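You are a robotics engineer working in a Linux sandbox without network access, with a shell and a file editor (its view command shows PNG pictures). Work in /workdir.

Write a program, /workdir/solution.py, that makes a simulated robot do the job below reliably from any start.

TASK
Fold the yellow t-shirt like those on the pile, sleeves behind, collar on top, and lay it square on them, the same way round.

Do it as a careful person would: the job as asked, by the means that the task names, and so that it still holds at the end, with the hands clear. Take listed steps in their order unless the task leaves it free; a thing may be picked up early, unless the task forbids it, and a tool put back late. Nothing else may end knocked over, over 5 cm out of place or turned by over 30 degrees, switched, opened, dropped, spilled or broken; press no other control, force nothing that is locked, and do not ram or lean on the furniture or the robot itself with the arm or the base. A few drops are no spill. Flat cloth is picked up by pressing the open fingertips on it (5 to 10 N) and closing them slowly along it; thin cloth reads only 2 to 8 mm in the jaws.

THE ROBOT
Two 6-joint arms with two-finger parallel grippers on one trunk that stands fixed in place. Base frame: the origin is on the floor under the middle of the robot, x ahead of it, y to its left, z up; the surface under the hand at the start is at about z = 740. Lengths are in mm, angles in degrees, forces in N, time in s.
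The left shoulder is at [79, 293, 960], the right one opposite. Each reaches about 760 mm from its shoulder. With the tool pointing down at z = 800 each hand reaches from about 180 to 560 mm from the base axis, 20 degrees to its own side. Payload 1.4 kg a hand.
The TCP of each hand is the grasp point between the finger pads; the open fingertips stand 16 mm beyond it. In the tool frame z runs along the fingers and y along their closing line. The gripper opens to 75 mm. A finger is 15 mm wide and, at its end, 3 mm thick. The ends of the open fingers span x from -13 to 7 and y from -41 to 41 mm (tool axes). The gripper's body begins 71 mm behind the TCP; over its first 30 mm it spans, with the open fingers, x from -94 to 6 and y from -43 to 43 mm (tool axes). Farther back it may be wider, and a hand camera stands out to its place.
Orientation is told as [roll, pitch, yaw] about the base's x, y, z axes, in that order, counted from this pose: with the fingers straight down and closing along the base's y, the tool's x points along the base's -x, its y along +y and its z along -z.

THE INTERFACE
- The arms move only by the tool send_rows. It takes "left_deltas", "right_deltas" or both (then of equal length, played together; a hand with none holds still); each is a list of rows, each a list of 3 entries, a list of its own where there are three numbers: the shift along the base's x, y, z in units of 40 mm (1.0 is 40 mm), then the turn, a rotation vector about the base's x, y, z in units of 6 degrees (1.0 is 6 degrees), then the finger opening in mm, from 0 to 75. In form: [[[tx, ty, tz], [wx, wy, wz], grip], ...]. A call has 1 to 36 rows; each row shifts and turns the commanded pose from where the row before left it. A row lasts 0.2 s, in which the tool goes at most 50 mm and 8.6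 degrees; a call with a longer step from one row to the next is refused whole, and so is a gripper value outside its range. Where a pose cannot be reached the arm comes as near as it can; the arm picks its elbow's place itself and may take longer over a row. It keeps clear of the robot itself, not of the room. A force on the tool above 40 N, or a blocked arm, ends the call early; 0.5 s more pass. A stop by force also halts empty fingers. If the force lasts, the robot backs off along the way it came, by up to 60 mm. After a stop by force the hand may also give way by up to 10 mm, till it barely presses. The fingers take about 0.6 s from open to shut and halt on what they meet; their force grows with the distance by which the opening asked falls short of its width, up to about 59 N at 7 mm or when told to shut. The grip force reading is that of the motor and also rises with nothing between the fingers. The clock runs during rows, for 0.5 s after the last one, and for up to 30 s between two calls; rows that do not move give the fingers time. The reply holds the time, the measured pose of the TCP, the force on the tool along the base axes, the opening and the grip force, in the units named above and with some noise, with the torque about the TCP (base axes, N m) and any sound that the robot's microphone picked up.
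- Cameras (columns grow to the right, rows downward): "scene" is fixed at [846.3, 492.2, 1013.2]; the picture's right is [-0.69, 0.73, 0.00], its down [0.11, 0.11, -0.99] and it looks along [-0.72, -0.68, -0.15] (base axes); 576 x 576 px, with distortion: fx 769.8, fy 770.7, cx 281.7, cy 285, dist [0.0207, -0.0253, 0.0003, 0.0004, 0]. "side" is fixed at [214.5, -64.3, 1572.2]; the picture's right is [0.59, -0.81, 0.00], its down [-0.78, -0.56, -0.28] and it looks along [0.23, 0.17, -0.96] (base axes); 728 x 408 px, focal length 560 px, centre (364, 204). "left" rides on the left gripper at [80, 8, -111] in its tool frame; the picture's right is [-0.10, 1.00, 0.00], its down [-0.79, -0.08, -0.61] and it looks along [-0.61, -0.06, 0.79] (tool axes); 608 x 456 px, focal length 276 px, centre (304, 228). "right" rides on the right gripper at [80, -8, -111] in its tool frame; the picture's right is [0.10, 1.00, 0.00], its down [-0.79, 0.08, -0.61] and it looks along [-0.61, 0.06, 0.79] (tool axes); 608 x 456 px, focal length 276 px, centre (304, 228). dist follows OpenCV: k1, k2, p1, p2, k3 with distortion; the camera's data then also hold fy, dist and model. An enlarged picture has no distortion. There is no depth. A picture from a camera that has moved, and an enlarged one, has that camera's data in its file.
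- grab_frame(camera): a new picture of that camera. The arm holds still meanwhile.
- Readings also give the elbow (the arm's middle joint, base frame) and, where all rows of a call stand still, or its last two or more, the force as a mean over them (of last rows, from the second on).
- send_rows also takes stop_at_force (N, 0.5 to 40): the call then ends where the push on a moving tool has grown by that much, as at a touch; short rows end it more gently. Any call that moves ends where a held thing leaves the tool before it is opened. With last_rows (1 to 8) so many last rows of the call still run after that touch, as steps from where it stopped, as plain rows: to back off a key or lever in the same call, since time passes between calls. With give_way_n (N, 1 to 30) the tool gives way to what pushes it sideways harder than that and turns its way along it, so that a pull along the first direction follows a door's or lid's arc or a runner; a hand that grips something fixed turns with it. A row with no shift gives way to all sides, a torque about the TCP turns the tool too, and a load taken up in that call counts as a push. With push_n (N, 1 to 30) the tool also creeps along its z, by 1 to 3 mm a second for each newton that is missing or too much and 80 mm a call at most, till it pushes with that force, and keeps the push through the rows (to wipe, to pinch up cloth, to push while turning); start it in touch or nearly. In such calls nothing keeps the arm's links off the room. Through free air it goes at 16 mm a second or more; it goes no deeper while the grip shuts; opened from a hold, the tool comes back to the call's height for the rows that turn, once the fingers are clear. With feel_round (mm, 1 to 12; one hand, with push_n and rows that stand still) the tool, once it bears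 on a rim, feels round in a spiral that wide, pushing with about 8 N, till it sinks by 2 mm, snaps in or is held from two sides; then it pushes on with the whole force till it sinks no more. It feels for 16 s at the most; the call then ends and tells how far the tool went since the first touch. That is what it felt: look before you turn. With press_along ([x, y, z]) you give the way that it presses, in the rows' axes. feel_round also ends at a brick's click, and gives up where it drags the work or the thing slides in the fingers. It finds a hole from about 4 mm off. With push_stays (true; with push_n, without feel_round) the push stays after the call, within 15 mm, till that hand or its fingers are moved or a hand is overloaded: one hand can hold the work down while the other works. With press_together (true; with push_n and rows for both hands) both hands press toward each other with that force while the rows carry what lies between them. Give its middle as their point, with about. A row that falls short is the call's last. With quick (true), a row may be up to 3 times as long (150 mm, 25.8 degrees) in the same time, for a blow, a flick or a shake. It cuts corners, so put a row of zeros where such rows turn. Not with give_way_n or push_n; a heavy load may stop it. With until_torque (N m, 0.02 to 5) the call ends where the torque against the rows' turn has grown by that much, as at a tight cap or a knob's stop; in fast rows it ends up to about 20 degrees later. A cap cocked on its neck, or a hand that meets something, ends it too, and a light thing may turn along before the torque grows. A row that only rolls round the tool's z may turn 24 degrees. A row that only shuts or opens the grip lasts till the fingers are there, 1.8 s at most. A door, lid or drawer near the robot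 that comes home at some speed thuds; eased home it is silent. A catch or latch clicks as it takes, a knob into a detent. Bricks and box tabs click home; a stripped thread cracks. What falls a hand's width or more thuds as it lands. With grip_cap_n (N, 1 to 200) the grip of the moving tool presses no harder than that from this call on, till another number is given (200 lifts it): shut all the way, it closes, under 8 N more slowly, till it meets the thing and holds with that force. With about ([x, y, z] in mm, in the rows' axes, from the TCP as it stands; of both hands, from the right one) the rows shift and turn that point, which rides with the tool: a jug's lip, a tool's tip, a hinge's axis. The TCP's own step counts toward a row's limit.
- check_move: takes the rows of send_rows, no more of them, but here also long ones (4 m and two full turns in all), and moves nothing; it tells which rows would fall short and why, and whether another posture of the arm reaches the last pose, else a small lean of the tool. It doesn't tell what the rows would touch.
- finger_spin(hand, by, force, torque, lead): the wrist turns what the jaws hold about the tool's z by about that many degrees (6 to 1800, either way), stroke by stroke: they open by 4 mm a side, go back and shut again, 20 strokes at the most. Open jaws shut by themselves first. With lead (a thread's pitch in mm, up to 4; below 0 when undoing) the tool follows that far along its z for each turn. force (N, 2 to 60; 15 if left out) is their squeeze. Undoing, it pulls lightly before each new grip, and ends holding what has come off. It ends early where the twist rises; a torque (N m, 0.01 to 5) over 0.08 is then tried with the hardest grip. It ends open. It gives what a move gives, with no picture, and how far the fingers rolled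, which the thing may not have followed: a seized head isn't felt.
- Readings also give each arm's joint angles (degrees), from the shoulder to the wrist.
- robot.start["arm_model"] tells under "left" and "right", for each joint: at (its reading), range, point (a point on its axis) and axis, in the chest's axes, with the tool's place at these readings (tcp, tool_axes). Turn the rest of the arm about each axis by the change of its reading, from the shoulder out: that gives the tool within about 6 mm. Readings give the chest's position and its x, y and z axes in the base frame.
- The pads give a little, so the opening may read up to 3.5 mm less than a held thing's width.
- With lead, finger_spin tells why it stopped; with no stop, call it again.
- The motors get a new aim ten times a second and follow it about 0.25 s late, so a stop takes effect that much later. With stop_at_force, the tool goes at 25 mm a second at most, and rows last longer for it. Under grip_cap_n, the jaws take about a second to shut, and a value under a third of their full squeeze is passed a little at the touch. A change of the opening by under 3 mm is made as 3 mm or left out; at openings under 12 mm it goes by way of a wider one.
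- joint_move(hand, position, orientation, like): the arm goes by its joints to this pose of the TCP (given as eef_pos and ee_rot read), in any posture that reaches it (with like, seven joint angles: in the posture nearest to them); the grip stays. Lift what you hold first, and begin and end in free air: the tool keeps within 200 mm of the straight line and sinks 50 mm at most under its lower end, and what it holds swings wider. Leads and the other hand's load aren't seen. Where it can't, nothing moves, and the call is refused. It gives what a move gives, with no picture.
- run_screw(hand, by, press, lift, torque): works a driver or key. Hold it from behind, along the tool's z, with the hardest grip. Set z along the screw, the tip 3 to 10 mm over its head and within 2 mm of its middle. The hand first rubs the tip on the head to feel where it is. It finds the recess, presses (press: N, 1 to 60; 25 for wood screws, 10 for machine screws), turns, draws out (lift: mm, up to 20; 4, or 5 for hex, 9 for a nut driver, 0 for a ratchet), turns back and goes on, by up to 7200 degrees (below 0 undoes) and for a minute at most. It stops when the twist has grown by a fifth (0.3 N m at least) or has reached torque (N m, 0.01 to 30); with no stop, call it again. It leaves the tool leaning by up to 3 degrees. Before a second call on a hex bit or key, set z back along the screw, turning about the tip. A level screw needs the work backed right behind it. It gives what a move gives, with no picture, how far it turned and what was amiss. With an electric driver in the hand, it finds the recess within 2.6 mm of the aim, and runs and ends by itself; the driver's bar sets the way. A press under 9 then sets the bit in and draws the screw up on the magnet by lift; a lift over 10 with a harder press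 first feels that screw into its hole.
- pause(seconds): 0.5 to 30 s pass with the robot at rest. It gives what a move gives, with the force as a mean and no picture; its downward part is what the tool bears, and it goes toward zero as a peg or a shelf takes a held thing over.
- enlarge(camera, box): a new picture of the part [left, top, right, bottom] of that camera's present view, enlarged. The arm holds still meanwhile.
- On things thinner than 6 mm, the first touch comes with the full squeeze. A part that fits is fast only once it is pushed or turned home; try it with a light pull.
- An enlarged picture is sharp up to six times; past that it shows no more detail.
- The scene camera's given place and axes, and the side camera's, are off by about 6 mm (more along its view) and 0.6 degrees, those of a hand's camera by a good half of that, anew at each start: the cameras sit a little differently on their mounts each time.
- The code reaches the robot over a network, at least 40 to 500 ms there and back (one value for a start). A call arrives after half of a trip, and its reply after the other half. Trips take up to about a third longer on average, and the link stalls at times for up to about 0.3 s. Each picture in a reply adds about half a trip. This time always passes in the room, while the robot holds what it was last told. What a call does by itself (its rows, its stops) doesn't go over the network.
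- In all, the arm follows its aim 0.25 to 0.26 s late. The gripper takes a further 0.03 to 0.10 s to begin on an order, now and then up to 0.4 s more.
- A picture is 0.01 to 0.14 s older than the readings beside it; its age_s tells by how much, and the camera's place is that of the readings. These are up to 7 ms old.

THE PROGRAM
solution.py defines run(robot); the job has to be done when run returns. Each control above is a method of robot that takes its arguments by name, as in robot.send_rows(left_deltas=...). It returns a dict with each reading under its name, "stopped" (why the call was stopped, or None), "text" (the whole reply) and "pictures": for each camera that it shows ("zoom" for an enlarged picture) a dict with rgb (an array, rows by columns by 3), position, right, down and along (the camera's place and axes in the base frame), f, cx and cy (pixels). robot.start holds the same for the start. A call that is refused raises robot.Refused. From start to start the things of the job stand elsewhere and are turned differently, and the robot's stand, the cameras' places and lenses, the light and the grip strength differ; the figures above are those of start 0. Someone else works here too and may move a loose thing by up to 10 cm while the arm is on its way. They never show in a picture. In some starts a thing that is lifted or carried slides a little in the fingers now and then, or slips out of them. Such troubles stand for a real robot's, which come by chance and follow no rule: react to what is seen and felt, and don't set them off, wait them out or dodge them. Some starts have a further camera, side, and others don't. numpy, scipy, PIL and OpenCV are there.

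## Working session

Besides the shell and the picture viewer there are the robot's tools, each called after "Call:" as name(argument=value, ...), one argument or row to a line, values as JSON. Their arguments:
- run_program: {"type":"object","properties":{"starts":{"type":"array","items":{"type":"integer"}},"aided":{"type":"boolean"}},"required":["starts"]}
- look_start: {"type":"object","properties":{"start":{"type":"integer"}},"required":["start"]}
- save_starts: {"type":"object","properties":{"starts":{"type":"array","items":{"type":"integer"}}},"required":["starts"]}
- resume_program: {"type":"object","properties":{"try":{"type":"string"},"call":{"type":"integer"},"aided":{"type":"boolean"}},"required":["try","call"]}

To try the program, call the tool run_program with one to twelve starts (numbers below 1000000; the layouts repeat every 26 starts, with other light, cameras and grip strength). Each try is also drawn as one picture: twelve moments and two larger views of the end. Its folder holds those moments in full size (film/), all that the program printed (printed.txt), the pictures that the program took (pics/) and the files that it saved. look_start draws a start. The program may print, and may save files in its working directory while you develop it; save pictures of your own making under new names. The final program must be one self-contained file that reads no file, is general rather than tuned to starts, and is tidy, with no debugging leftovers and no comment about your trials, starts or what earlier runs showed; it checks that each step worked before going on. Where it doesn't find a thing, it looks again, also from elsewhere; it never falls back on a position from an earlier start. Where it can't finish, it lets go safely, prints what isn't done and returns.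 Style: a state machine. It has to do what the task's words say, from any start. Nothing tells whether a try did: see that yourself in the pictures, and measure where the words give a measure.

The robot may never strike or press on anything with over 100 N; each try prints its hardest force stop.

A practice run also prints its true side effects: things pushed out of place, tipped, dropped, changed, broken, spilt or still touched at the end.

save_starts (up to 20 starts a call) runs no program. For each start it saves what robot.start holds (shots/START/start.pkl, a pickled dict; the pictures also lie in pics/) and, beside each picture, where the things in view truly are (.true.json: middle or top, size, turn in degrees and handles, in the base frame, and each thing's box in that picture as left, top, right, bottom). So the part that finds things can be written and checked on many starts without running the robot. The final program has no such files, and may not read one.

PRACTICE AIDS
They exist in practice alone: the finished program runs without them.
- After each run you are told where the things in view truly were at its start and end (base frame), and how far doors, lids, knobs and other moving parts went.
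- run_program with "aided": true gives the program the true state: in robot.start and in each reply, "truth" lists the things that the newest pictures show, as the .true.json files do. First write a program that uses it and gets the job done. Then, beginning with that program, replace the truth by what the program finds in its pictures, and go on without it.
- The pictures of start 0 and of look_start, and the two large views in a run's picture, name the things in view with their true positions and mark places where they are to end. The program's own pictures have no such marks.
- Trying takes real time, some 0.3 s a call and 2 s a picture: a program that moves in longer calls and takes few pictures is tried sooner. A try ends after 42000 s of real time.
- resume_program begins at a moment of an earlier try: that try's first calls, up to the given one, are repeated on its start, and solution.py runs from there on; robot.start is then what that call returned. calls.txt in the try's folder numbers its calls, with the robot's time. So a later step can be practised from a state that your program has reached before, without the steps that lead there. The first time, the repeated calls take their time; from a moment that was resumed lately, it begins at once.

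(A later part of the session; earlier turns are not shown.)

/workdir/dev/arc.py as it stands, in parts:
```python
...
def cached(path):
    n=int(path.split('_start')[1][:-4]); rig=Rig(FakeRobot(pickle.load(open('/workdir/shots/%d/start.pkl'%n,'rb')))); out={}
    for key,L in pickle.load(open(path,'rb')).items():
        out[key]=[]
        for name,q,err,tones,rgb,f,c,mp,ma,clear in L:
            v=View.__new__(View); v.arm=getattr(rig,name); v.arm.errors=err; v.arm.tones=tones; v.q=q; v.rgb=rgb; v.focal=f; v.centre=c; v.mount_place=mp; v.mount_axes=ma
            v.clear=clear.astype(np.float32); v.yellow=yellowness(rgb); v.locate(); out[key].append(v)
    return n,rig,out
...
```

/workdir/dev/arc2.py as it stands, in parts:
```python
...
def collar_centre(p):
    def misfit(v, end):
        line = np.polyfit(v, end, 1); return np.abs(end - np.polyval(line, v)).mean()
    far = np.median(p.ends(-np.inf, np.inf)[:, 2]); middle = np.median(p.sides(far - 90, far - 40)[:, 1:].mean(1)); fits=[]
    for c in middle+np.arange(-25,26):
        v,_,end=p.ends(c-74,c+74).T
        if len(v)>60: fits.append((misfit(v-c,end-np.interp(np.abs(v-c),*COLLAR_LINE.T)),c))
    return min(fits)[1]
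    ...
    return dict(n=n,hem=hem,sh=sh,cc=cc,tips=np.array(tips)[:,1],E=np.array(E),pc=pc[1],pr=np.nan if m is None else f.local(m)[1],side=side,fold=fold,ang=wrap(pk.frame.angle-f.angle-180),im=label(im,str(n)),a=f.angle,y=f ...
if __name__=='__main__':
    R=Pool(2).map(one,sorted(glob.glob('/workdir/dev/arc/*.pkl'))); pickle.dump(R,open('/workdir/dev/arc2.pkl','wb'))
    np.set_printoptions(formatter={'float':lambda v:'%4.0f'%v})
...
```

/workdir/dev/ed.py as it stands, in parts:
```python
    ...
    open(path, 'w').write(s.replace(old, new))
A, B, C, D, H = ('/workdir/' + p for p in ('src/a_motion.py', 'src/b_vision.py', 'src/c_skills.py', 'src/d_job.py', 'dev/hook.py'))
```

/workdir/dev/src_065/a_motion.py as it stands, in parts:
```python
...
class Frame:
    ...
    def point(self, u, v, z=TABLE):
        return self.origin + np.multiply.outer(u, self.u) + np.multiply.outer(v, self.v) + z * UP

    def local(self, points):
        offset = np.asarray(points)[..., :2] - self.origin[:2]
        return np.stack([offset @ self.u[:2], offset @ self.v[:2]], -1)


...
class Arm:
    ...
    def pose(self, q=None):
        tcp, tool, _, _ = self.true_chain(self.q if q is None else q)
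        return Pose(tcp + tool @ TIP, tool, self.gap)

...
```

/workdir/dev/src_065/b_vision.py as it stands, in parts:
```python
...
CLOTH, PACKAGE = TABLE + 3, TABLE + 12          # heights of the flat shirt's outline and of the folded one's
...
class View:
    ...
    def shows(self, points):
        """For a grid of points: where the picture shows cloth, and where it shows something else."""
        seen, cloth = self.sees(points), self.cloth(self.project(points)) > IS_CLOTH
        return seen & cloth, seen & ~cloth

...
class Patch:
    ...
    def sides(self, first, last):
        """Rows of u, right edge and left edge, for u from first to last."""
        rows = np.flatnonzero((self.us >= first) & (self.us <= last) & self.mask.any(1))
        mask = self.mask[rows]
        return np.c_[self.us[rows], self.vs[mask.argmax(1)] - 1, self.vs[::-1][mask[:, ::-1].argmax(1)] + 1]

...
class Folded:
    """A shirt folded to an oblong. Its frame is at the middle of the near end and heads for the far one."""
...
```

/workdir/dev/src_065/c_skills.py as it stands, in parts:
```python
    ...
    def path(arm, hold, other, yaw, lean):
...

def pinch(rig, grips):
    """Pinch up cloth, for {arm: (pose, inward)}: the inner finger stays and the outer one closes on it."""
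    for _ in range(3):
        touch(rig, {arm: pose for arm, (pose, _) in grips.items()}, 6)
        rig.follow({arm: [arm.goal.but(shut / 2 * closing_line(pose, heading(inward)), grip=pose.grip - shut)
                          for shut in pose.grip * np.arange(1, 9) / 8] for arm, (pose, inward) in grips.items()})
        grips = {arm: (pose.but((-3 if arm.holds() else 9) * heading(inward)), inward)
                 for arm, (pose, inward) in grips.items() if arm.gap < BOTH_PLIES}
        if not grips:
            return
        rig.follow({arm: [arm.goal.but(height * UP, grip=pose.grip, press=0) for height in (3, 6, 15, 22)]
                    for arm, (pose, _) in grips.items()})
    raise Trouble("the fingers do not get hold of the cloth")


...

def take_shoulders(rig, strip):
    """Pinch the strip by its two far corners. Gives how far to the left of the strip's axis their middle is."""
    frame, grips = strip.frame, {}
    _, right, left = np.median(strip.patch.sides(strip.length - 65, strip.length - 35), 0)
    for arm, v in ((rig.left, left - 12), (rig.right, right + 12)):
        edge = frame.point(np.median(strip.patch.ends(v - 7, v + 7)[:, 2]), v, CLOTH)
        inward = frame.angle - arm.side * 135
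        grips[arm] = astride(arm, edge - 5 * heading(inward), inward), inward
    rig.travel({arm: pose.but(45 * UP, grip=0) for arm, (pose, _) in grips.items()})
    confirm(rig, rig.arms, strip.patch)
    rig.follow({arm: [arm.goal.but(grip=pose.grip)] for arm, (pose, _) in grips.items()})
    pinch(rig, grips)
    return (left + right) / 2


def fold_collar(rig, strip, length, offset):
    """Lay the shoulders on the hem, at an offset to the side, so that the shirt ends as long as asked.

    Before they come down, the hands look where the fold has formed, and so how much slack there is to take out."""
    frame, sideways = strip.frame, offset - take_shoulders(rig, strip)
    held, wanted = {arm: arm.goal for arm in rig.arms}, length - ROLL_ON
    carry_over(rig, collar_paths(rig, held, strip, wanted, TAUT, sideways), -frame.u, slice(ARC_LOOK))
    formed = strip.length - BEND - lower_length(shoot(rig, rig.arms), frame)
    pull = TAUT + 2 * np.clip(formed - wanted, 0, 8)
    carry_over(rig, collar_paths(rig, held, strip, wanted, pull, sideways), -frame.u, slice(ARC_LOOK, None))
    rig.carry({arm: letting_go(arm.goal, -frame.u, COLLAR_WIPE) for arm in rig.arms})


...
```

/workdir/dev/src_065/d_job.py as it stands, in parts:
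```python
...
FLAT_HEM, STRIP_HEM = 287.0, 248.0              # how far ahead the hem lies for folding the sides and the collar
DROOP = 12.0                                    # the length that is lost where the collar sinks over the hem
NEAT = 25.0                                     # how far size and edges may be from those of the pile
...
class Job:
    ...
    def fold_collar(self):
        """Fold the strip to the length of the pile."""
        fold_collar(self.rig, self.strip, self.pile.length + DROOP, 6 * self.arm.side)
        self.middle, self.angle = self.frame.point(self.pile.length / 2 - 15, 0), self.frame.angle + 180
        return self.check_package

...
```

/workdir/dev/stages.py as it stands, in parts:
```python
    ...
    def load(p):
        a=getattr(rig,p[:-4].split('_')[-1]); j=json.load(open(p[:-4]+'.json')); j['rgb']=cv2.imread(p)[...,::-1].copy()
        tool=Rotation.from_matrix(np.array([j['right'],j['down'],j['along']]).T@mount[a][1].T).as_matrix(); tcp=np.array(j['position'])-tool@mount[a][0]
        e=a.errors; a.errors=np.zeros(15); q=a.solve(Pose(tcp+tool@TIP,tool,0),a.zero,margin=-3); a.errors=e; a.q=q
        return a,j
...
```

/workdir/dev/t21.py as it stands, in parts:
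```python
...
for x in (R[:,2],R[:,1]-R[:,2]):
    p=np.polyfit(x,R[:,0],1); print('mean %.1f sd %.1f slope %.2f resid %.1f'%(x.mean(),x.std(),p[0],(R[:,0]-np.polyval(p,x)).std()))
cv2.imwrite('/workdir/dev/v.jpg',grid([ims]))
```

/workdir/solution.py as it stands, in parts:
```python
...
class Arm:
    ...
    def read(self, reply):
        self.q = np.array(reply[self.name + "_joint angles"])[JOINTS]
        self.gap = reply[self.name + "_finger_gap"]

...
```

View /workdir/dev/v.jpg

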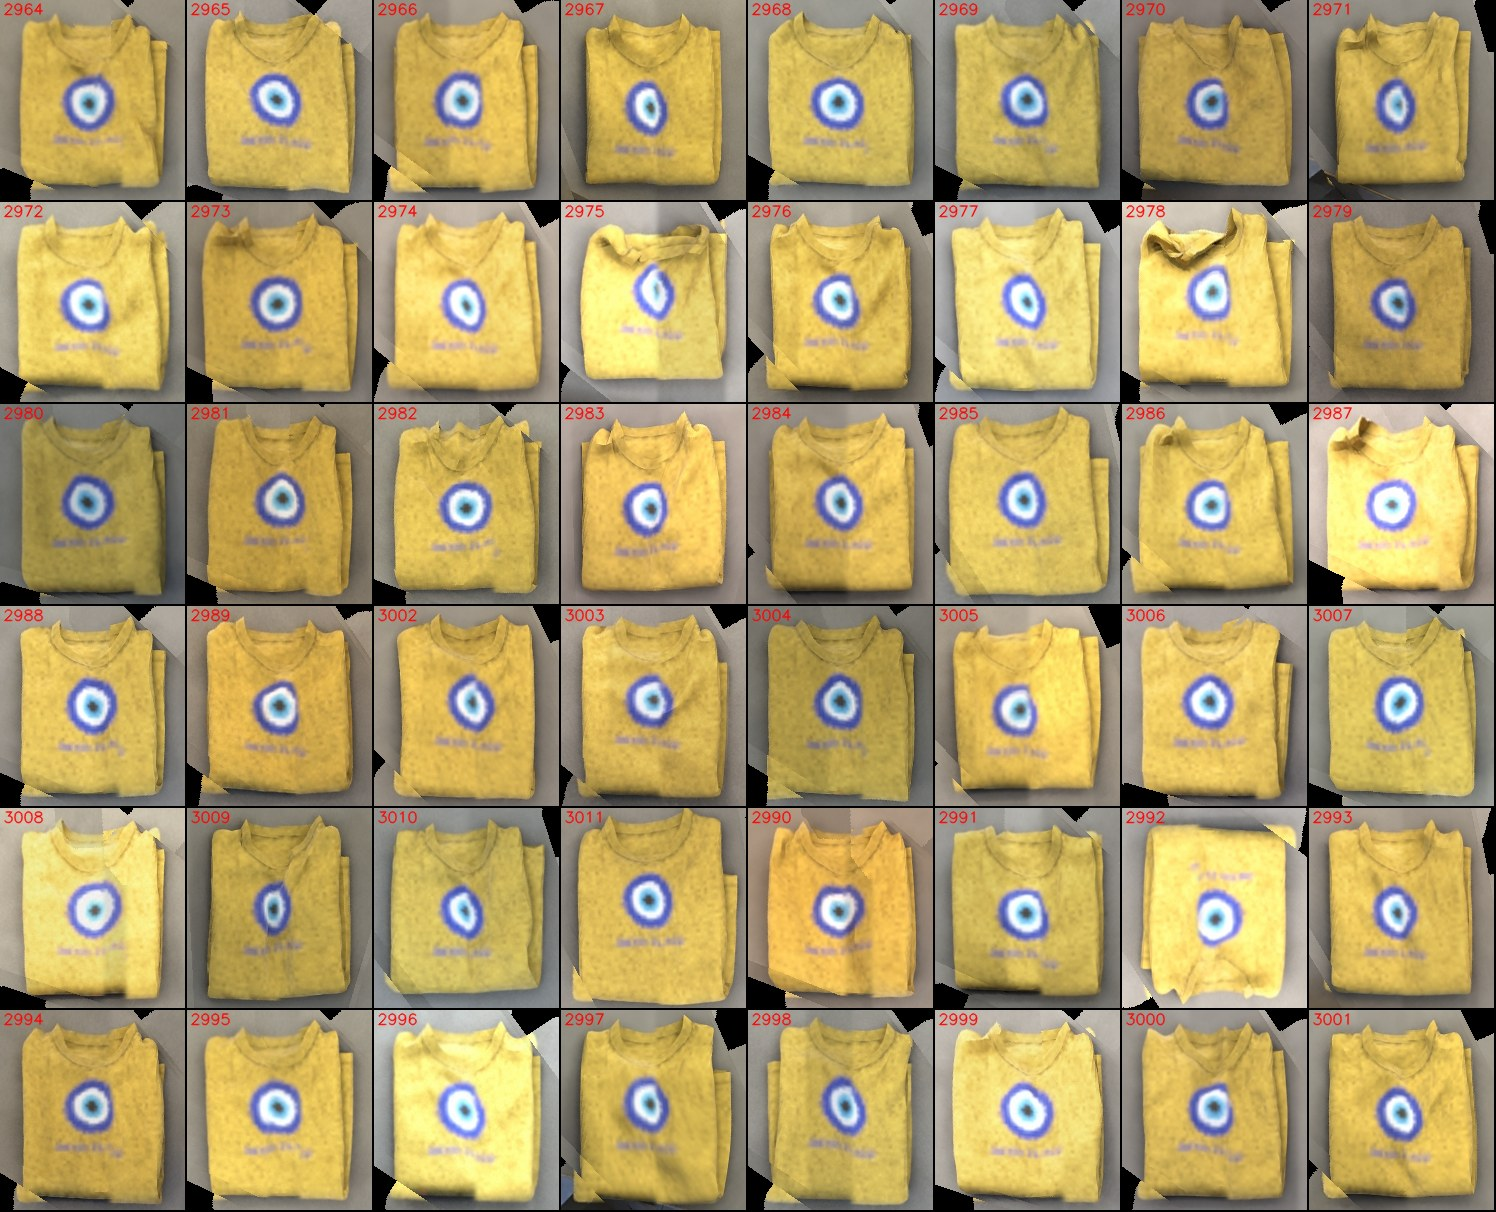

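```bash
cd /workdir && cat > dev/arc4.py <<'E'
import sys; sys.path.insert(0,'/workdir/dev')
from arc2 import *
LAB={2964:15,2965:10,2966:14,2967:9,2968:5,2969:2,2970:11,2971:9,2972:14,2973:19,2974:10,2975:6,2976:8,2977:9,2978:24,2979:6,2980:12,2981:16,2982:10,2983:7,2984:10,2985:22,2986:18,2987:19,2988:12,2989:9,3002:-3,3003:9,3004:10,3005:18,3006:17,3007:11,3008:6,3009:8,3010:21,3011:16,2990:4,2991:9,2992:8,2993:7,2994:4,2995:15,2996:5,2997:21,2998:-5,2999:6,3000:11,3001:6}
def edge(v,f,us,z):
    vs=np.arange(40,150.); c,b=v.shows(f.point(*np.meshgrid(us,v.arm.side*vs,indexing='ij'),z)); ok=b.any(1)&c.any(1)
    return v.arm.side*np.median(vs[::-1][c[ok][:,::-1].argmax(1)]) if ok.any() else np.nan
def feat(path):
    n,rig,V=cached(path); strip=Folded(V['strip'],np.array([468.,0,740]),0,CLOTH,300); f=strip.frame; S=strip.patch; L=strip.length
    hem=np.median(S.sides(15,70),0)[1:]; sh=np.median(S.sides(L-65,L-35),0)[1:]; mid=np.median(S.sides(160,200),0)[1:]; ch=np.median(S.sides(280,330),0)[1:]
    near=np.array([edge(v,f,np.arange(L-65,L-34,5.),CLOTH+2) for v in V['near'][::-1]])
    fe=np.array([edge(v,f,np.arange(140,171,5.),CLOTH) for v in V['arc'][::-1]])
    low=[]
    for v in V['arc'][::-1]:
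        us=np.arange(-50.,320); c,_=v.shows(f.point(*np.meshgrid(us,v.arm.side*np.arange(30,71,4)),PACKAGE)); low.append((np.median(us[c.argmax(1)]),np.median(us[::-1][c[:,::-1].argmax(1)])))
    T=np.array([np.r_[f.local(v.arm.pose(v.q).tip),v.arm.pose(v.q).tip[2]] for v in V['arc'][::-1]]); N=np.array([f.local(v.arm.pose(v.q).tip) for v in V['near'][::-1]])
    res=LAB.get(n,np.nan)-(hem[1]+6-(sh[1]-sh[0])/2)
    return dict(n=n,res=res,near=near-sh,fe=fe-mid,low=np.array(low),dT=T[1]-T[0],dN=N[1,0]-N[0,0],mid=mid,ch=ch,sh=sh,hem=hem,cc=collar_centre(S))
if __name__=='__main__':
    R=Pool(2).map(feat,sorted(glob.glob('/workdir/dev/arc/*.pkl'))); pickle.dump(R,open('/workdir/dev/arc4.pkl','wb'))
    np.set_printoptions(formatter={'float':lambda v:'%3.0f'%v})
    for r in sorted(R,key=lambda r:r['res']): print(r['n'],'%3.0f'%r['res'],'near',r['near'],'foldside',r['fe'],'hem/fold u',r['low'].T.ravel(),'dT',r['dT'][[0,2]],'dN %3.0f'%r['dN'],'mid',r['mid'],'ch',r['ch'])
    y=np.array([r['res'] for r in R]); print(y.mean(),y.std())
    for k,g in dict(near=lambda r:r['near'].mean(),nl=lambda r:r['near'][1],fe=lambda r:np.nanmean(r['fe']),dfold=lambda r:r['low'][1,1]-r['low'][0,1],du=lambda r:r['dT'][0],dz=lambda r:r['dT'][2],dN=lambda r:r['dN'],cc=lambda r:r['cc'],ch=lambda r:r['ch'].mean()-r['sh'].mean()).items():
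        x=np.array([g(r) for r in R]); ok=np.isfinite(x); print(k,'%.2f'%np.corrcoef(x[ok],y[ok])[0,1],'mean %.1f sd %.1f'%(x[ok].mean(),x[ok].std()))
E
python3 dev/arc4.py 2>&1 | grep -v Warn
```

```text
2998 -17 near [ -3   7] foldside [  2   0] hem/fold u [  3   7 214 206] dT [  2   5] dN   5 mid [-89  89] ch [-87  87]
2975  -7 near [  1   1] foldside [  5   1] hem/fold u [ 13   4 228 222] dT [  3  -7] dN   6 mid [-87  87] ch [-87  87]
2983  -3 near [-10   3] foldside [ -2  -3] hem/fold u [ 14  11 226 231] dT [  2   5] dN  -3 mid [-87  87] ch [-85  87]
2984  -3 near [ -8   8] foldside [  2  -1] hem/fold u [  9   4 213 209] dT [  1  -4] dN   2 mid [-91  95] ch [-89  89]
2992  -3 near [  3   6] foldside [ 10  -5] hem/fold u [  2   4 222 221] dT [  0  -1] dN  -1 mid [-87  89] ch [-85  85]
2965  -1 near [ -4   0] foldside [  3  -2] hem/fold u [  4   3 215 214] dT [  2   3] dN  -3 mid [-91  93] ch [-89  87]
2970  -1 near [  6   0] foldside [  4  -2] hem/fold u [ 10  11 241 225] dT [ -1  -8] dN  -1 mid [-95  97] ch [-89  89]
2972  -1 near [ -6   6] foldside [  0  -4] hem/fold u [  3  11 225 232] dT [  2   5] dN  -3 mid [-95  93] ch [-87  89]
2982  -1 near [ -2   4] foldside [  4  -1] hem/fold u [  6   9 239 230] dT [  1   5] dN   4 mid [-89  89] ch [-85  87]
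2986  -1 near [ -4  -6] foldside [ -7  -5] hem/fold u [  4   9 210 230] dT [ -3  14] dN   2 mid [-95  97] ch [-89  89]
3009  -1 near [ -5   5] foldside [  1  -3] hem/fold u [ 12   6 211 208] dT [ -2   1] dN  -2 mid [-89  89] ch [-87  89]
2966   0 near [ -2   9] foldside [  4  -1] hem/fold u [  7   5 220 218] dT [ -1   1] dN  -2 mid [-91  93] ch [-87  87]
2969   0 near [ -4   6] foldside [  3  -2] hem/fold u [  6   2 219 212] dT [ -1  -3] dN   3 mid [-93  95] ch [-92  91]
2996   0 near [ -7  -2] foldside [  3  -2] hem/fold u [  7  13 220 222] dT [  1   5] dN   1 mid [-89  91] ch [-89  89]
2999   0 near [ -1   8] foldside [  4   0] hem/fold u [  5   5 216 213] dT [  2 -11] dN   5 mid [-89  91] ch [-89  89]
3002   1 near [ -7   2] foldside [  5   1] hem/fold u [ 14   9 213 208] dT [  0   6] dN   7 mid [-85  87] ch [-87  87]
2977   2 near [ -3  -2] foldside [  5  -3] hem/fold u [  7   4 218 217] dT [ -2  -4] dN   3 mid [-89  89] ch [-87  89]
2979   2 near [-15   9] foldside [  0  -2] hem/fold u [  5   8 209 222] dT [  1  -1] dN  -3 mid [-85  83] ch [-85  87]
2967   3 near [ -6   7] foldside [  3   3] hem/fold u [  3   1 219 221] dT [  0  -7] dN   2 mid [-87  89] ch [-87  87]
2974   3 near [  1   1] foldside [  2  -2] hem/fold u [  4   6 220 213] dT [  1  -4] dN   6 mid [-87  89] ch [-87  87]
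2981   3 near [  2   3] foldside [  2   4] hem/fold u [  9   9 229 226] dT [  4  -6] dN   2 mid [-87  89] ch [-83  85]
2990   3 near [ -6   5] foldside [  1  -5] hem/fold u [  7   9 222 230] dT [ -4  -1] dN   2 mid [-89  89] ch [-89  89]
2994   3 near [-10  12] foldside [  2   3] hem/fold u [  4   3 205 208] dT [ -0  -3] dN   6 mid [-89  89] ch [-91  91]
2964   4 near [ -3   6] foldside [  2  -4] hem/fold u [  3   3 221 217] dT [  1  -9] dN   7 mid [-87  89] ch [-85  87]
2971   4 near [ -2   3] foldside [  5  -6] hem/fold u [  8   4 220 217] dT [  1   2] dN   3 mid [-83  85] ch [-81  83]
2987   4 near [-10   2] foldside [-11 -12] hem/fold u [  2  10 215 221] dT [  1   9] dN  -1 mid [-93  95] ch [-89  91]
2989   4 near [ -5   6] foldside [  1  -1] hem/fold u [  7   8 227 227] dT [  0   4] dN   5 mid [-93  93] ch [-91  93]
3004   4 near [  0   3] foldside [  3  -2] hem/fold u [  2   6 226 221] dT [ -2  -4] dN   4 mid [-91  91] ch [-91  91]
3007   4 near [  1   4] foldside [  5  -1] hem/fold u [  7   9 219 219] dT [  5  -2] dN   2 mid [-91  93] ch [-87  89]
2968   5 near [ -6   8] foldside [  4  -4] hem/fold u [  8   9 224 225] dT [  1  -1] dN   4 mid [-89  93] ch [-89  89]
2980   5 near [ -3   5] foldside [  2   0] hem/fold u [  9  10 225 225] dT [  2   2] dN  -4 mid [-89  91] ch [-85  85]
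2988   5 near [ -3   8] foldside [  2   0] hem/fold u [  1   3 214 210] dT [  4   0] dN   7 mid [-91  89] ch [-89  89]
3008   5 near [  3   3] foldside [  6   0] hem/fold u [  6   4 220 213] dT [  0  -4] dN   3 mid [-85  85] ch [-85  87]
2991   5 near [-10   1] foldside [ -1  -5] hem/fold u [  5   7 225 226] dT [ -2   7] dN  -2 mid [-89  91] ch [-91  91]
2993   5 near [ -4   7] foldside [  5   1] hem/fold u [  5   2 216 206] dT [ -1  -8] dN   8 mid [-91  91] ch [-91  91]
3000   5 near [  1   3] foldside [  4  -2] hem/fold u [  9   8 220 216] dT [  2  -6] dN   2 mid [-91  91] ch [-89  91]
3001   5 near [ -4   2] foldside [  1  -3] hem/fold u [  8   6 218 221] dT [ -2  -3] dN   2 mid [-91  97] ch [-91  91]
2976   6 near [ -8   6] foldside [  5   1] hem/fold u [  6   6 214 214] dT [ -1  -3] dN   3 mid [-87  87] ch [-87  89]
3003   6 near [ -5   4] foldside [  5  -1] hem/fold u [  4   3 203 206] dT [  1  -4] dN   2 mid [-89  91] ch [-89  89]
3010   7 near [ -6   2] foldside [ -3  -7] hem/fold u [  4  10 218 232] dT [ -3  -2] dN   3 mid [-95  97] ch [-91  91]
3011   7 near [ -5   0] foldside [ -4  -5] hem/fold u [  7   8 206 209] dT [  2   1] dN  -2 mid [-95  95] ch [-93  93]
2995   7 near [ -4   4] foldside [  0  -5] hem/fold u [  3   3 212 211] dT [  1  -6] dN   6 mid [-89  89] ch [-89  89]
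2973   9 near [ -4   4] foldside [  1   0] hem/fold u [  8   8 223 216] dT [ -2  -4] dN   3 mid [-93  93] ch [-89  89]
3005   9 near [-10   4] foldside [  2  -4] hem/fold u [  6   6 215 217] dT [  2  -3] dN   4 mid [-89  91] ch [-87  87]
2997  10 near [ -6   3] foldside [  0  -3] hem/fold u [ 12  11 212 211] dT [ -1  -0] dN   5 mid [-89  89] ch [-85  87]
2978  11 near [  4  -2] foldside [  3   4] hem/fold u [  5   6 229 221] dT [ -1  -0] dN   6 mid [-91  91] ch [-87  87]
3006  13 near [ -5   6] foldside [  0  -7] hem/fold u [ 12  13 218 214] dT [ -1  -5] dN   1 mid [-89  91] ch [-89  91]
2985  18 near [ -6   2] foldside [ -3  -8] hem/fold u [  9  13 219 212] dT [  3  -2] dN  11 mid [-93  93] ch [-93  93]
3.0833333333333335 5.322254117278589
near -0.17 mean -0.0 sd 2.3
nl -0.10 mean 3.9 sd 3.4
fe -0.25 mean -0.2 sd 2.9
dfold 0.03 mean -1.0 sd 6.4
du -0.12 mean 0.3 sd 1.9
dz -0.21 mean -1.1 sd 5.0
dN 0.25 mean 2.5 sd 3.4
cc -0.18 mean -1.5 sd 3.4
ch -0.04 mean 1.7 sd 1.0
```

```bash
cd /workdir && for v in 043 045 051 052 055 065; do echo $v; grep -n -A9 "def fold_lines" dev/src_$v/d_job.py | grep -E "half|return"; done; cat dev/widths.py | head -30; cat > dev/arc5.py <<'E'
import pickle,numpy as np
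R=pickle.load(open('/workdir/dev/arc4.pkl','rb'))
for k in range(0,len(R),24):
    for key in ('hem','mid','ch','sh'):
        w=np.array([r[key][1]-r[key][0] for r in R[k:k+24]]); print(key,'%.1f sd %.1f [%d %d]'%(w.mean(),w.std(),w.min(),w.max()),end=' | ')
    print()
E
python3 dev/arc5.py; for r in 055 057 065 067; do for d in runs/${r}_*; do grep -H Trouble $d/printed.txt; done; done
```

```text
043
123-        half = np.full(2, self.pile.width / 2)
127-            half -= 0.5 * np.clip(folded - half, -20, 20)
128-        return half + (-1, 12 if side == self.arm.side else 14)
045
124-        half = np.full(2, self.pile.width / 2)
128-            half -= 0.5 * np.clip(folded - half, -20, 20)
129-        return half + (-1, 12 if side == self.arm.side else 14)
051
124-        half = np.full(2, self.pile.width / 2)
128-            half -= 0.5 * np.clip(folded - half, -20, 20)
129-        return half + (-1, 12 if side == self.arm.side else 14)
052
124-        half = np.full(2, self.pile.width / 2)
128-            half -= 0.5 * np.clip(folded - half, -20, 20)
129-        return half + (-1, 12 if side == self.arm.side else 14)
055
125-        half = np.full(2, self.pile.width / 2)
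129-            half -= 0.5 * np.clip(folded - half, -20, 20)
130-        return half + (-5, 12 if side == self.arm.side else 14)
065
125-        half = np.full(2, self.pile.width / 2)
129-            half -= 0.5 * np.clip(folded - half, -20, 20)
130-        return half + (-7, 15 if side == self.arm.side else 17)
import sys,glob,ast,re,numpy as np
A=[]
for d in sorted(glob.glob('/workdir/runs/%s_*'%sys.argv[1])):
    L=open(d+'/out.txt').read().split('\n'); S=[l for l in L if l.startswith('STRIP')]
    if len(S)<2: continue
    s=S[1]; a=np.array(ast.literal_eval(s[s.index('[['):])); p=[l for l in L if l.startswith('PILE')][0]
    print(d.split('start')[1],*a[0],'|',*a[1],''); A.append(a)
print(np.median([a for a in A if a.shape[1]==9],0))
hem 177.4 sd 7.4 [162 194] | mid 180.7 sd 6.7 [168 192] | ch 175.1 sd 4.5 [164 186] | sh 169.2 sd 5.5 [158 182] | 
hem 174.9 sd 6.0 [162 192] | mid 180.5 sd 4.9 [170 192] | ch 178.2 sd 4.1 [170 186] | sh 174.2 sd 4.7 [164 182] | 
runs/055_start2969/printed.txt:Trouble in lay_on: the jaws do not hold all layers of the shirt
runs/057_start2984/printed.txt:Trouble in lay_on: the jaws do not hold all layers of the shirt
runs/057_start2985/printed.txt:Trouble in lay_on: the jaws do not hold all layers of the shirt
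runs/065_start3006/printed.txt:Trouble in lay_on: the jaws do not hold all layers of the shirt
runs/065_start3010/printed.txt:Trouble in lay_on: the jaws do not hold all layers of the shirt
runs/065_start3011/printed.txt:Trouble in lay_on: the jaws do not hold all layers of the shirt
```

```bash
cd /workdir && python3 - <<'E'
def sub(path, old, new):
    s=open(path).read(); assert s.count(old)==1,(path,old); open(path,'w').write(s.replace(old,new))
c,d='src/c_skills.py','src/d_job.py'
sub(c,'''def take_shoulders(rig, strip):
    """Pinch the strip by its two far corners. Gives how far to the left of the strip's axis their middle is."""
    frame, grips = strip.frame, {}
    _, right, left = np.median(strip.patch.sides(strip.length - 65, strip.length - 35), 0)
''','''def take_shoulders(rig, strip, right, left):
    """Pinch the strip by its two far corners, next to its right and left edge."""
    frame, grips = strip.frame, {}
''')
sub(c,'''    pinch(rig, grips)
    return (left + right) / 2
''','''    pinch(rig, grips)
''')
sub(c,'''def fold_collar(rig, strip, length, offset):
    """Lay the shoulders on the hem, at an offset to the side, so that the shirt ends as long as asked.
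''','''def fold_collar(rig, strip, length, side):
    """Lay the shoulders on the hem, their spare width to one side, so that the shirt ends as long as asked.
''')
sub(c,'''    frame, sideways = strip.frame, offset - take_shoulders(rig, strip)
''','''    frame, zones = strip.frame, ((15, 70), (strip.length - 65, strip.length - 35))
    hem, shoulders = (np.median(strip.patch.sides(*zone)[:, 1:], 0) for zone in zones)
    sideways = np.mean(hem - shoulders) + side * np.clip((np.ptp(shoulders) - np.ptp(hem)) / 2, 3, 11)
    take_shoulders(rig, strip, *shoulders)
''')
sub(d,"self.pile.length + DROOP, 6 * self.arm.side)","self.pile.length + DROOP, self.arm.side)")
sub(d,'''        """Fold the strip to the length of the pile."""''','''        """Fold the strip to the length of the pile, with its layers flush on the side by which it will be taken."""''')
sub(d,"half = np.full(2, self.pile.width / 2)","half = self.pile.width / 2 + TAPER")
sub(d,"half + (-7, 15 if side == self.arm.side else 17)","half + (-3, 17 if side == self.arm.side else 19)")
sub(d,"DROOP = 12.0 ","TAPER = np.array([-8.0, 2.0])                   # a folded side against the pile's edge, at the hem and at the sleeve\nDROOP = 12.0 ")
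E
dev/build.sh && awk 'length>120' solution.py | head; diff solution.py dev/solution_065.py | head -60; head -20 dev/dry.py
```

```text
1085,1086c1085,1086
< def take_shoulders(rig, strip, right, left):
<     """Pinch the strip by its two far corners, next to its right and left edge."""
---
> def take_shoulders(rig, strip):
>     """Pinch the strip by its two far corners. Gives how far to the left of the strip's axis their middle is."""
1087a1088
>     _, right, left = np.median(strip.patch.sides(strip.length - 65, strip.length - 35), 0)
1095a1097
>     return (left + right) / 2
1098,1099c1100,1101
< def fold_collar(rig, strip, length, side):
<     """Lay the shoulders on the hem, their spare width to one side, so that the shirt ends as long as asked.
---
> def fold_collar(rig, strip, length, offset):
>     """Lay the shoulders on the hem, at an offset to the side, so that the shirt ends as long as asked.
1102,1105c1104
<     frame, zones = strip.frame, ((15, 70), (strip.length - 65, strip.length - 35))
<     hem, shoulders = (np.median(strip.patch.sides(*zone)[:, 1:], 0) for zone in zones)
<     sideways = np.mean(hem - shoulders) + side * np.clip((np.ptp(shoulders) - np.ptp(hem)) / 2, 3, 11)
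<     take_shoulders(rig, strip, *shoulders)
---
>     frame, sideways = strip.frame, offset - take_shoulders(rig, strip)
1209d1207
< TAPER = np.array([-8.0, 2.0])                   # a folded side against the pile's edge, at the hem and at the sleeve
1327c1325
<         half = self.pile.width / 2 + TAPER
---
>         half = np.full(2, self.pile.width / 2)
1332c1330
<         return half + (-3, 17 if side == self.arm.side else 19)
---
>         return half + (-7, 15 if side == self.arm.side else 17)
1391,1392c1389,1390
<         """Fold the strip to the length of the pile, with its layers flush on the side by which it will be taken."""
<         fold_collar(self.rig, self.strip, self.pile.length + DROOP, self.arm.side)
---
>         """Fold the strip to the length of the pile."""
>         fold_collar(self.rig, self.strip, self.pile.length + DROOP, 6 * self.arm.side)
"""kinematic dry run of solution.py with rendered flat shapes"""
import sys,os,pickle,json,numpy as np,cv2,time
n=int(sys.argv[1]);d='/tmp/dry/000_start%d'%n;os.system('rm -rf '+d);os.makedirs(d,exist_ok=True);os.chdir(d)
SRC=os.environ.get('TARGET','/workdir/solution.py')
G={};exec(compile(open(SRC).read(),SRC,'exec'),G);globals().update({k:v for k,v in G.items() if k[0]!='_' and k not in('n','d')})
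def folded_shape(L,W=180): return np.array([(0,-W/2),(0,W/2),(L-19,W/2),(L-8,62),(L+3,52),(L-6,38),(L-12,0),(L-6,-38),(L+3,-52),(L-8,-62),(L-19,-W/2)])
class Dry:
    class Refused(Exception): pass
    def __init__(s,n):
        s.start=pickle.load(open('/workdir/shots/%d/start.pkl'%(n%26),'rb'));s.A={h:Arm(h,s.start) for h in('left','right')};s.t=0
        T=[];import glob
        for f in sorted(glob.glob('/workdir/shots/%d/pics/*.true.json'%(n%26))):
            j=json.load(open(f));T+=j if isinstance(j,list) else j.get('things',[])
        s.cmd={h:list(a.chain(a.q)[:2]) for h,a in s.A.items()};s.mount={}
        for h,a in s.A.items():
            p=s.start['pictures'][h];tcp,tool=s.cmd[h];s.mount[h]=(tool.T@(np.array(p['position'])-tcp),tool.T@np.array([p['right'],p['down'],p['along']]).T,p)
        t=[t for t in T if 'own_corners' in t][0];c=np.array(t['own_corners']);h=(c[0]+c[1])/2
        s.f=Frame(h[0],h[1],bearing(np.array(t['neck'])-h));s.shape=outline(PATTERN);s.z=743;s.mark=False
        x,y,a=pickle.load(open('/workdir/dev/piles.pkl','rb')).get(n%26,(420,-520,-80));s.q=Frame(*(np.array([x,y,0])-110*heading(a+90))[:2],a+90);s.pinched=0
    def reply(s):
```

Call:
run_program(
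  starts=[3012,3013,3014,3015,3016,3017,3018,3019,3020,3021,3022,3023],
)

```text
start 3012: the program ran to its end; ended at 380 s after 325 calls; force stops 0; side effects: none; picture: runs/069_start3012/film.png
truly, at the start (base frame, mm): yellow t-shirt middle [418.0, 43.0, 742.0], its own corners (two of the hem, then the upper outer ends) [[196.0, -136.0, 742.0], [178.0, 197.0, 742.0], [519.0, 302.0, 743.0], [547.0, -202.0, 743.0]], the middle of its top edge [621.0, 55.0, 742.0], 100% lying open; folded yellow t-shirt middle [481.0, -471.0, 792.0], turned -107.0 degrees; folded yellow t-shirt middle [482.0, -482.0, 771.0], turned -106.0 degrees; folded yellow t-shirt middle [488.0, -475.0, 750.0], turned -108.0 degrees
truly, at the end (base frame, mm): yellow t-shirt middle [466.0, -473.0, 816.0], its own corners (two of the hem, then the upper outer ends) [[565.0, -462.0, 817.0], [535.0, -554.0, 813.0], [436.0, -458.0, 808.0], [479.0, -516.0, 820.0]], the middle of its top edge [574.0, -498.0, 807.0], 27% lying open; folded yellow t-shirt middle [481.0, -471.0, 792.0], turned -107.0 degrees; folded yellow t-shirt middle [482.0, -482.0, 771.0], turned -106.0 degrees; folded yellow t-shirt middle [488.0, -475.0, 750.0], turned -108.0 degrees
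Trouble in fold_side: the hem has slipped from the fingers
The shirt lies folded on the pile.

start 3013: the program ran to its end; ended at 367 s after 300 calls; force stops 0; side effects: none; picture: runs/069_start3013/film.png
truly, at the start (base frame, mm): yellow t-shirt middle [487.0, -98.0, 742.0], its own corners (two of the hem, then the upper outer ends) [[237.0, -235.0, 742.0], [277.0, 95.0, 742.0], [631.0, 139.0, 743.0], [571.0, -362.0, 743.0]], the middle of its top edge [688.0, -122.0, 742.0], 100% lying open; folded yellow t-shirt middle [507.0, -489.0, 792.0], turned -118.0 degrees; folded yellow t-shirt middle [504.0, -492.0, 771.0], turned -117.0 degrees; folded yellow t-shirt middle [512.0, -490.0, 750.0], turned -120.0 degrees
truly, at the end (base frame, mm): yellow t-shirt middle [494.0, -479.0, 815.0], its own corners (two of the hem, then the upper outer ends) [[554.0, -498.0, 811.0], [529.0, -541.0, 818.0], [533.0, -454.0, 812.0], [494.0, -507.0, 813.0]], the middle of its top edge [592.0, -549.0, 805.0], 30% lying open; folded yellow t-shirt middle [505.0, -492.0, 792.0], turned -117.0 degrees; folded yellow t-shirt middle [504.0, -492.0, 771.0], turned -117.0 degrees; folded yellow t-shirt middle [512.0, -490.0, 750.0], turned -120.0 degrees
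The shirt lies folded on the pile.

start 3014: the program ran to its end; ended at 341 s after 299 calls; force stops 0; side effects: none; picture: runs/069_start3014/film.png
truly, at the start (base frame, mm): yellow t-shirt middle [505.0, 106.0, 742.0], its own corners (two of the hem, then the upper outer ends) [[291.0, -83.0, 742.0], [258.0, 248.0, 742.0], [594.0, 368.0, 743.0], [644.0, -134.0, 743.0]], the middle of its top edge [707.0, 126.0, 742.0], 100% lying open; folded yellow t-shirt middle [475.0, -348.0, 792.0], turned -101.0 degrees; folded yellow t-shirt middle [477.0, -363.0, 771.0], turned -100.0 degrees; folded yellow t-shirt middle [483.0, -356.0, 750.0], turned -102.0 degrees
truly, at the end (base frame, mm): yellow t-shirt middle [467.0, -348.0, 814.0], its own corners (two of the hem, then the upper outer ends) [[551.0, -352.0, 811.0], [531.0, -395.0, 809.0], [488.0, -315.0, 812.0], [499.0, -374.0, 813.0]], the middle of its top edge [578.0, -371.0, 804.0], 30% lying open; folded yellow t-shirt middle [475.0, -348.0, 792.0], turned -101.0 degrees; folded yellow t-shirt middle [477.0, -363.0, 771.0], turned -100.0 degrees; folded yellow t-shirt middle [483.0, -356.0, 750.0], turned -102.0 degrees
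The shirt lies folded on the pile.

start 3015: the program ran to its end; ended at 397 s after 300 calls; force stops 0; side effects: none; picture: runs/069_start3015/film.png
truly, at the start (base frame, mm): yellow t-shirt middle [540.0, 103.0, 742.0], its own corners (two of the hem, then the upper outer ends) [[302.0, -54.0, 742.0], [316.0, 279.0, 742.0], [666.0, 350.0, 743.0], [644.0, -154.0, 743.0]], the middle of its top edge [743.0, 94.0, 742.0], 100% lying open; folded yellow t-shirt middle [492.0, -352.0, 792.0], turned -91.0 degrees; folded yellow t-shirt middle [497.0, -359.0, 771.0], turned -90.0 degrees; folded yellow t-shirt middle [501.0, -355.0, 750.0], turned -93.0 degrees
truly, at the end (base frame, mm): yellow t-shirt middle [485.0, -357.0, 815.0], its own corners (two of the hem, then the upper outer ends) [[567.0, -329.0, 810.0], [568.0, -388.0, 818.0], [494.0, -341.0, 807.0], [522.0, -395.0, 824.0]], the middle of its top edge [595.0, -376.0, 804.0], 28% lying open; folded yellow t-shirt middle [492.0, -352.0, 792.0], turned -91.0 degrees; folded yellow t-shirt middle [497.0, -359.0, 771.0], turned -90.0 degrees; folded yellow t-shirt middle [501.0, -355.0, 750.0], turned -93.0 degrees
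The shirt lies folded on the pile.

start 3016: the program ran to its end; ended at 347 s after 302 calls; force stops 0; side effects: none; picture: runs/069_start3016/film.png
truly, at the start (base frame, mm): yellow t-shirt middle [519.0, 19.0, 742.0], its own corners (two of the hem, then the upper outer ends) [[313.0, -179.0, 742.0], [266.0, 151.0, 742.0], [597.0, 285.0, 743.0], [668.0, -215.0, 743.0]], the middle of its top edge [720.0, 47.0, 742.0], 100% lying open; folded yellow t-shirt middle [456.0, -316.0, 792.0], turned -99.0 degrees; folded yellow t-shirt middle [458.0, -329.0, 771.0], turned -98.0 degrees; folded yellow t-shirt middle [464.0, -325.0, 750.0], turned -100.0 degrees
truly, at the end (base frame, mm): yellow t-shirt middle [442.0, -318.0, 816.0], its own corners (two of the hem, then the upper outer ends) [[526.0, -315.0, 812.0], [513.0, -362.0, 811.0], [466.0, -289.0, 811.0], [443.0, -344.0, 815.0]], the middle of its top edge [558.0, -341.0, 804.0], 28% lying open; folded yellow t-shirt middle [456.0, -316.0, 792.0], turned -99.0 degrees; folded yellow t-shirt middle [458.0, -329.0, 771.0], turned -98.0 degrees; folded yellow t-shirt middle [464.0, -325.0, 750.0], turned -100.0 degrees
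The shirt lies folded on the pile.

start 3017: the program ran to its end; ended at 400 s after 273 calls; force stops 0; side effects: none; picture: runs/069_start3017/film.png
truly, at the start (base frame, mm): yellow t-shirt middle [446.0, 55.0, 742.0], its own corners (two of the hem, then the upper outer ends) [[226.0, -126.0, 742.0], [204.0, 206.0, 742.0], [544.0, 315.0, 743.0], [577.0, -189.0, 743.0]], the middle of its top edge [648.0, 69.0, 742.0], 100% lying open; folded yellow t-shirt middle [297.0, -369.0, 792.0], turned -99.0 degrees; folded yellow t-shirt middle [299.0, -382.0, 771.0], turned -98.0 degrees; folded yellow t-shirt middle [305.0, -378.0, 750.0], turned -101.0 degrees
truly, at the end (base frame, mm): yellow t-shirt middle [279.0, -369.0, 815.0], its own corners (two of the hem, then the upper outer ends) [[364.0, -355.0, 811.0], [352.0, -404.0, 812.0], [293.0, -335.0, 811.0], [298.0, -426.0, 821.0]], the middle of its top edge [394.0, -392.0, 804.0], 28% lying open; folded yellow t-shirt middle [297.0, -369.0, 792.0], turned -99.0 degrees; folded yellow t-shirt middle [299.0, -382.0, 771.0], turned -98.0 degrees; folded yellow t-shirt middle [305.0, -378.0, 750.0], turned -101.0 degrees
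The shirt lies folded on the pile.

start 3018: the program ran to its end; ended at 384 s after 298 calls; force stops 0; side effects: none; picture: runs/069_start3018/film.png
truly, at the start (base frame, mm): yellow t-shirt middle [498.0, 139.0, 742.0], its own corners (two of the hem, then the upper outer ends) [[315.0, -81.0, 742.0], [232.0, 242.0, 742.0], [546.0, 412.0, 743.0], [672.0, -77.0, 743.0]], the middle of its top edge [694.0, 190.0, 742.0], 100% lying open; folded yellow t-shirt middle [540.0, -360.0, 792.0], turned -93.0 degrees
truly, at the end (base frame, mm): yellow t-shirt middle [524.0, -364.0, 815.0], its own corners (two of the hem, then the upper outer ends) [[601.0, -352.0, 812.0], [587.0, -389.0, 811.0], [546.0, -325.0, 812.0], [552.0, -412.0, 817.0]], the middle of its top edge [637.0, -373.0, 804.0], 29% lying open; folded yellow t-shirt middle [540.0, -360.0, 792.0], turned -93.0 degrees; folded yellow t-shirt middle [544.0, -368.0, 771.0], turned -91.0 degrees; folded yellow t-shirt middle [549.0, -365.0, 750.0], turned -94.0 degrees
The shirt lies folded on the pile.

start 3019: the program ran to its end; ended at 340 s after 274 calls; force stops 0; side effects: none; picture: runs/069_start3019/film.png
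truly, at the start (base frame, mm): yellow t-shirt middle [415.0, -21.0, 742.0], its own corners (two of the hem, then the upper outer ends) [[170.0, -168.0, 742.0], [198.0, 164.0, 742.0], [551.0, 221.0, 743.0], [509.0, -282.0, 743.0]], the middle of its top edge [617.0, -38.0, 742.0], 100% lying open; folded yellow t-shirt middle [382.0, -491.0, 792.0], turned -72.0 degrees; folded yellow t-shirt middle [388.0, -497.0, 771.0], turned -71.0 degrees; folded yellow t-shirt middle [392.0, -488.0, 750.0], turned -73.0 degrees
truly, at the end (base frame, mm): yellow t-shirt middle [364.0, -502.0, 815.0], its own corners (two of the hem, then the upper outer ends) [[444.0, -469.0, 812.0], [448.0, -497.0, 813.0], [359.0, -480.0, 811.0], [399.0, -533.0, 815.0]], the middle of its top edge [468.0, -458.0, 804.0], 28% lying open; folded yellow t-shirt middle [382.0, -491.0, 792.0], turned -72.0 degrees; folded yellow t-shirt middle [388.0, -497.0, 771.0], turned -71.0 degrees; folded yellow t-shirt middle [392.0, -488.0, 750.0], turned -73.0 degrees
The shirt lies folded on the pile.

start 3020: the program ran to its end; ended at 410 s after 306 calls; force stops 0; side effects: none; picture: runs/069_start3020/film.png
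truly, at the start (base frame, mm): yellow t-shirt middle [430.0, 33.0, 742.0], its own corners (two of the hem, then the upper outer ends) [[202.0, -138.0, 742.0], [195.0, 195.0, 742.0], [540.0, 288.0, 743.0], [550.0, -217.0, 743.0]], the middle of its top edge [633.0, 37.0, 742.0], 100% lying open; folded yellow t-shirt middle [444.0, -409.0, 792.0], turned -104.0 degrees; folded yellow t-shirt middle [445.0, -422.0, 771.0], turned -103.0 degrees; folded yellow t-shirt middle [451.0, -415.0, 750.0], turned -106.0 degrees
truly, at the end (base frame, mm): yellow t-shirt middle [428.0, -402.0, 816.0], its own corners (two of the hem, then the upper outer ends) [[522.0, -385.0, 813.0], [505.0, -429.0, 816.0], [447.0, -369.0, 811.0], [449.0, -466.0, 826.0]], the middle of its top edge [533.0, -433.0, 804.0], 27% lying open; folded yellow t-shirt middle [444.0, -409.0, 792.0], turned -104.0 degrees; folded yellow t-shirt middle [445.0, -422.0, 771.0], turned -103.0 degrees; folded yellow t-shirt middle [451.0, -415.0, 750.0], turned -106.0 degrees
The shirt lies folded on the pile.

start 3021: the program ran to its end; ended at 421 s after 277 calls; force stops 0; side effects: none; picture: runs/069_start3021/film.png
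truly, at the start (base frame, mm): yellow t-shirt middle [464.0, 90.0, 742.0], its own corners (two of the hem, then the upper outer ends) [[223.0, -62.0, 742.0], [243.0, 270.0, 742.0], [594.0, 335.0, 743.0], [563.0, -169.0, 743.0]], the middle of its top edge [667.0, 77.0, 742.0], 100% lying open; folded yellow t-shirt middle [367.0, -347.0, 792.0], turned -96.0 degrees; folded yellow t-shirt middle [370.0, -358.0, 771.0], turned -95.0 degrees; folded yellow t-shirt middle [376.0, -355.0, 750.0], turned -98.0 degrees
truly, at the end (base frame, mm): yellow t-shirt middle [358.0, -351.0, 816.0], its own corners (two of the hem, then the upper outer ends) [[436.0, -337.0, 811.0], [420.0, -384.0, 813.0], [392.0, -313.0, 812.0], [391.0, -397.0, 820.0]], the middle of its top edge [473.0, -369.0, 804.0], 28% lying open; folded yellow t-shirt middle [367.0, -347.0, 792.0], turned -96.0 degrees; folded yellow t-shirt middle [370.0, -358.0, 771.0], turned -95.0 degrees; folded yellow t-shirt middle [376.0, -355.0, 750.0], turned -98.0 degrees
The shirt lies folded on the pile.

start 3022: the program ran to its end; ended at 374 s after 313 calls; force stops 0; side effects: none; picture: runs/069_start3022/film.png
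truly, at the start (base frame, mm): yellow t-shirt middle [476.0, 107.0, 742.0], its own corners (two of the hem, then the upper outer ends) [[298.0, -117.0, 742.0], [208.0, 204.0, 742.0], [517.0, 381.0, 743.0], [655.0, -105.0, 743.0]], the middle of its top edge [671.0, 162.0, 742.0], 100% lying open; folded yellow t-shirt middle [318.0, -292.0, 792.0], turned -79.0 degrees; folded yellow t-shirt middle [325.0, -293.0, 771.0], turned -78.0 degrees; folded yellow t-shirt middle [329.0, -286.0, 750.0], turned -81.0 degrees
truly, at the end (base frame, mm): yellow t-shirt middle [307.0, -295.0, 814.0], its own corners (two of the hem, then the upper outer ends) [[369.0, -260.0, 810.0], [386.0, -318.0, 813.0], [315.0, -238.0, 813.0], [343.0, -325.0, 816.0]], the middle of its top edge [426.0, -275.0, 804.0], 30% lying open; folded yellow t-shirt middle [319.0, -295.0, 792.0], turned -78.0 degrees; folded yellow t-shirt middle [325.0, -293.0, 771.0], turned -78.0 degrees; folded yellow t-shirt middle [329.0, -286.0, 750.0], turned -81.0 degrees
Trouble in fold_collar: left hand out of reach, approached as far as the arm can: row 9 (row 9: the arm would meet the robot's body; short by 4.0 mm and 1.0 degrees)
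The shirt lies folded on the pile.

start 3023: the program ran to its end; ended at 392 s after 306 calls; force stops 0; side effects: none; picture: runs/069_start3023/film.png
truly, at the start (base frame, mm): yellow t-shirt middle [489.0, -36.0, 742.0], its own corners (two of the hem, then the upper outer ends) [[241.0, -177.0, 742.0], [276.0, 154.0, 742.0], [630.0, 203.0, 743.0], [577.0, -299.0, 743.0]], the middle of its top edge [691.0, -57.0, 742.0], 100% lying open; folded yellow t-shirt middle [344.0, -413.0, 792.0], turned -75.0 degrees; folded yellow t-shirt middle [351.0, -417.0, 771.0], turned -74.0 degrees; folded yellow t-shirt middle [355.0, -407.0, 750.0], turned -77.0 degrees
truly, at the end (base frame, mm): yellow t-shirt middle [330.0, -423.0, 816.0], its own corners (two of the hem, then the upper outer ends) [[406.0, -400.0, 813.0], [394.0, -422.0, 817.0], [349.0, -361.0, 810.0], [384.0, -465.0, 820.0]], the middle of its top edge [442.0, -396.0, 804.0], 27% lying open; folded yellow t-shirt middle [344.0, -413.0, 792.0], turned -75.0 degrees; folded yellow t-shirt middle [351.0, -417.0, 771.0], turned -74.0 degrees; folded yellow t-shirt middle [355.0, -407.0, 750.0], turned -77.0 degrees
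Trouble in fold_side: the hem has slipped from the fingers
The shirt lies folded on the pile.
```

Call:
save_starts(
  starts=[3012,3013,3014,3015,3016,3017,3018,3019,3020,3021,3022,3023],
)

```text
shots/3012: start.pkl, pics/000_scene.true.json, pics/000_right.true.json, pics/000_left.true.json, pics/000_side.true.json
shots/3013: start.pkl, pics/000_scene.true.json, pics/000_right.true.json, pics/000_left.true.json, pics/000_side.true.json
shots/3014: start.pkl, pics/000_scene.true.json, pics/000_right.true.json, pics/000_left.true.json, pics/000_side.true.json
shots/3015: start.pkl, pics/000_scene.true.json, pics/000_right.true.json, pics/000_left.true.json, pics/000_side.true.json
shots/3016: start.pkl, pics/000_scene.true.json, pics/000_right.true.json, pics/000_left.true.json, pics/000_side.true.json
shots/3017: start.pkl, pics/000_scene.true.json, pics/000_right.true.json, pics/000_left.true.json, pics/000_side.true.json
shots/3018: start.pkl, pics/000_scene.true.json, pics/000_right.true.json, pics/000_left.true.json, pics/000_side.true.json
shots/3019: start.pkl, pics/000_scene.true.json, pics/000_right.true.json, pics/000_left.true.json, pics/000_side.true.json
shots/3020: start.pkl, pics/000_scene.true.json, pics/000_right.true.json, pics/000_left.true.json, pics/000_side.true.json
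shots/3021: start.pkl, pics/000_scene.true.json, pics/000_right.true.json, pics/000_left.true.json, pics/000_side.true.json
shots/3022: start.pkl, pics/000_scene.true.json, pics/000_right.true.json, pics/000_left.true.json, pics/000_side.true.json
shots/3023: start.pkl, pics/000_scene.true.json, pics/000_right.true.json, pics/000_left.true.json, pics/000_side.true.json
```

```bash
cd /workdir && cp solution.py dev/solution_069.py && cp -r src dev/src_069 && python3 dev/meas.py 069
```

```text
3012 pile 214x180 folded 206x186 | beyond pile (near far right left) [-2  4 -2  6] | print off [-1 -4 29]
3013 pile 218x182 folded 240x200 | beyond pile (near far right left) [ 6 12  2 34] | print off [16 -2 27]
3014 pile 216x180 folded 225x196 | beyond pile (near far right left) [ 0 14  2 20] | print off [10 -1 26]
3015 pile 214x182 folded 221x186 | beyond pile (near far right left) [-2 10  6  2] | print off [  9 -12  31]
3016 pile 218x182 folded 219x192 | beyond pile (near far right left) [0 8 8 2] | print off [  7 -10  30]
3017 pile 216x182 folded 224x182 | beyond pile (near far right left) [4 4 0 2] | print off [  6 -11  32]
3018 pile 215x182 folded 228x184 | beyond pile (near far right left) [4 8 6 2] | print off [10 -5 30]
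3019 pile 211x172 folded 219x180 | beyond pile (near far right left) [16  0 14  4] | print off [-2  0 30]
3020 pile 215x182 folded 215x176 | beyond pile (near far right left) [ 8 -2  0 14] | print off [-1 -4 32]
3021 pile 216x180 folded 229x182 | beyond pile (near far right left) [ 0 12 10  0] | print off [ 17 -11  30]
3022 pile 214x182 folded 232x194 | beyond pile (near far right left) [ 2 12  8  6] | print off [16 -5 28]
3023 pile 219x178 folded 233x172 | beyond pile (near far right left) [24  6 12 -2] | print off [12 -4 33]
```

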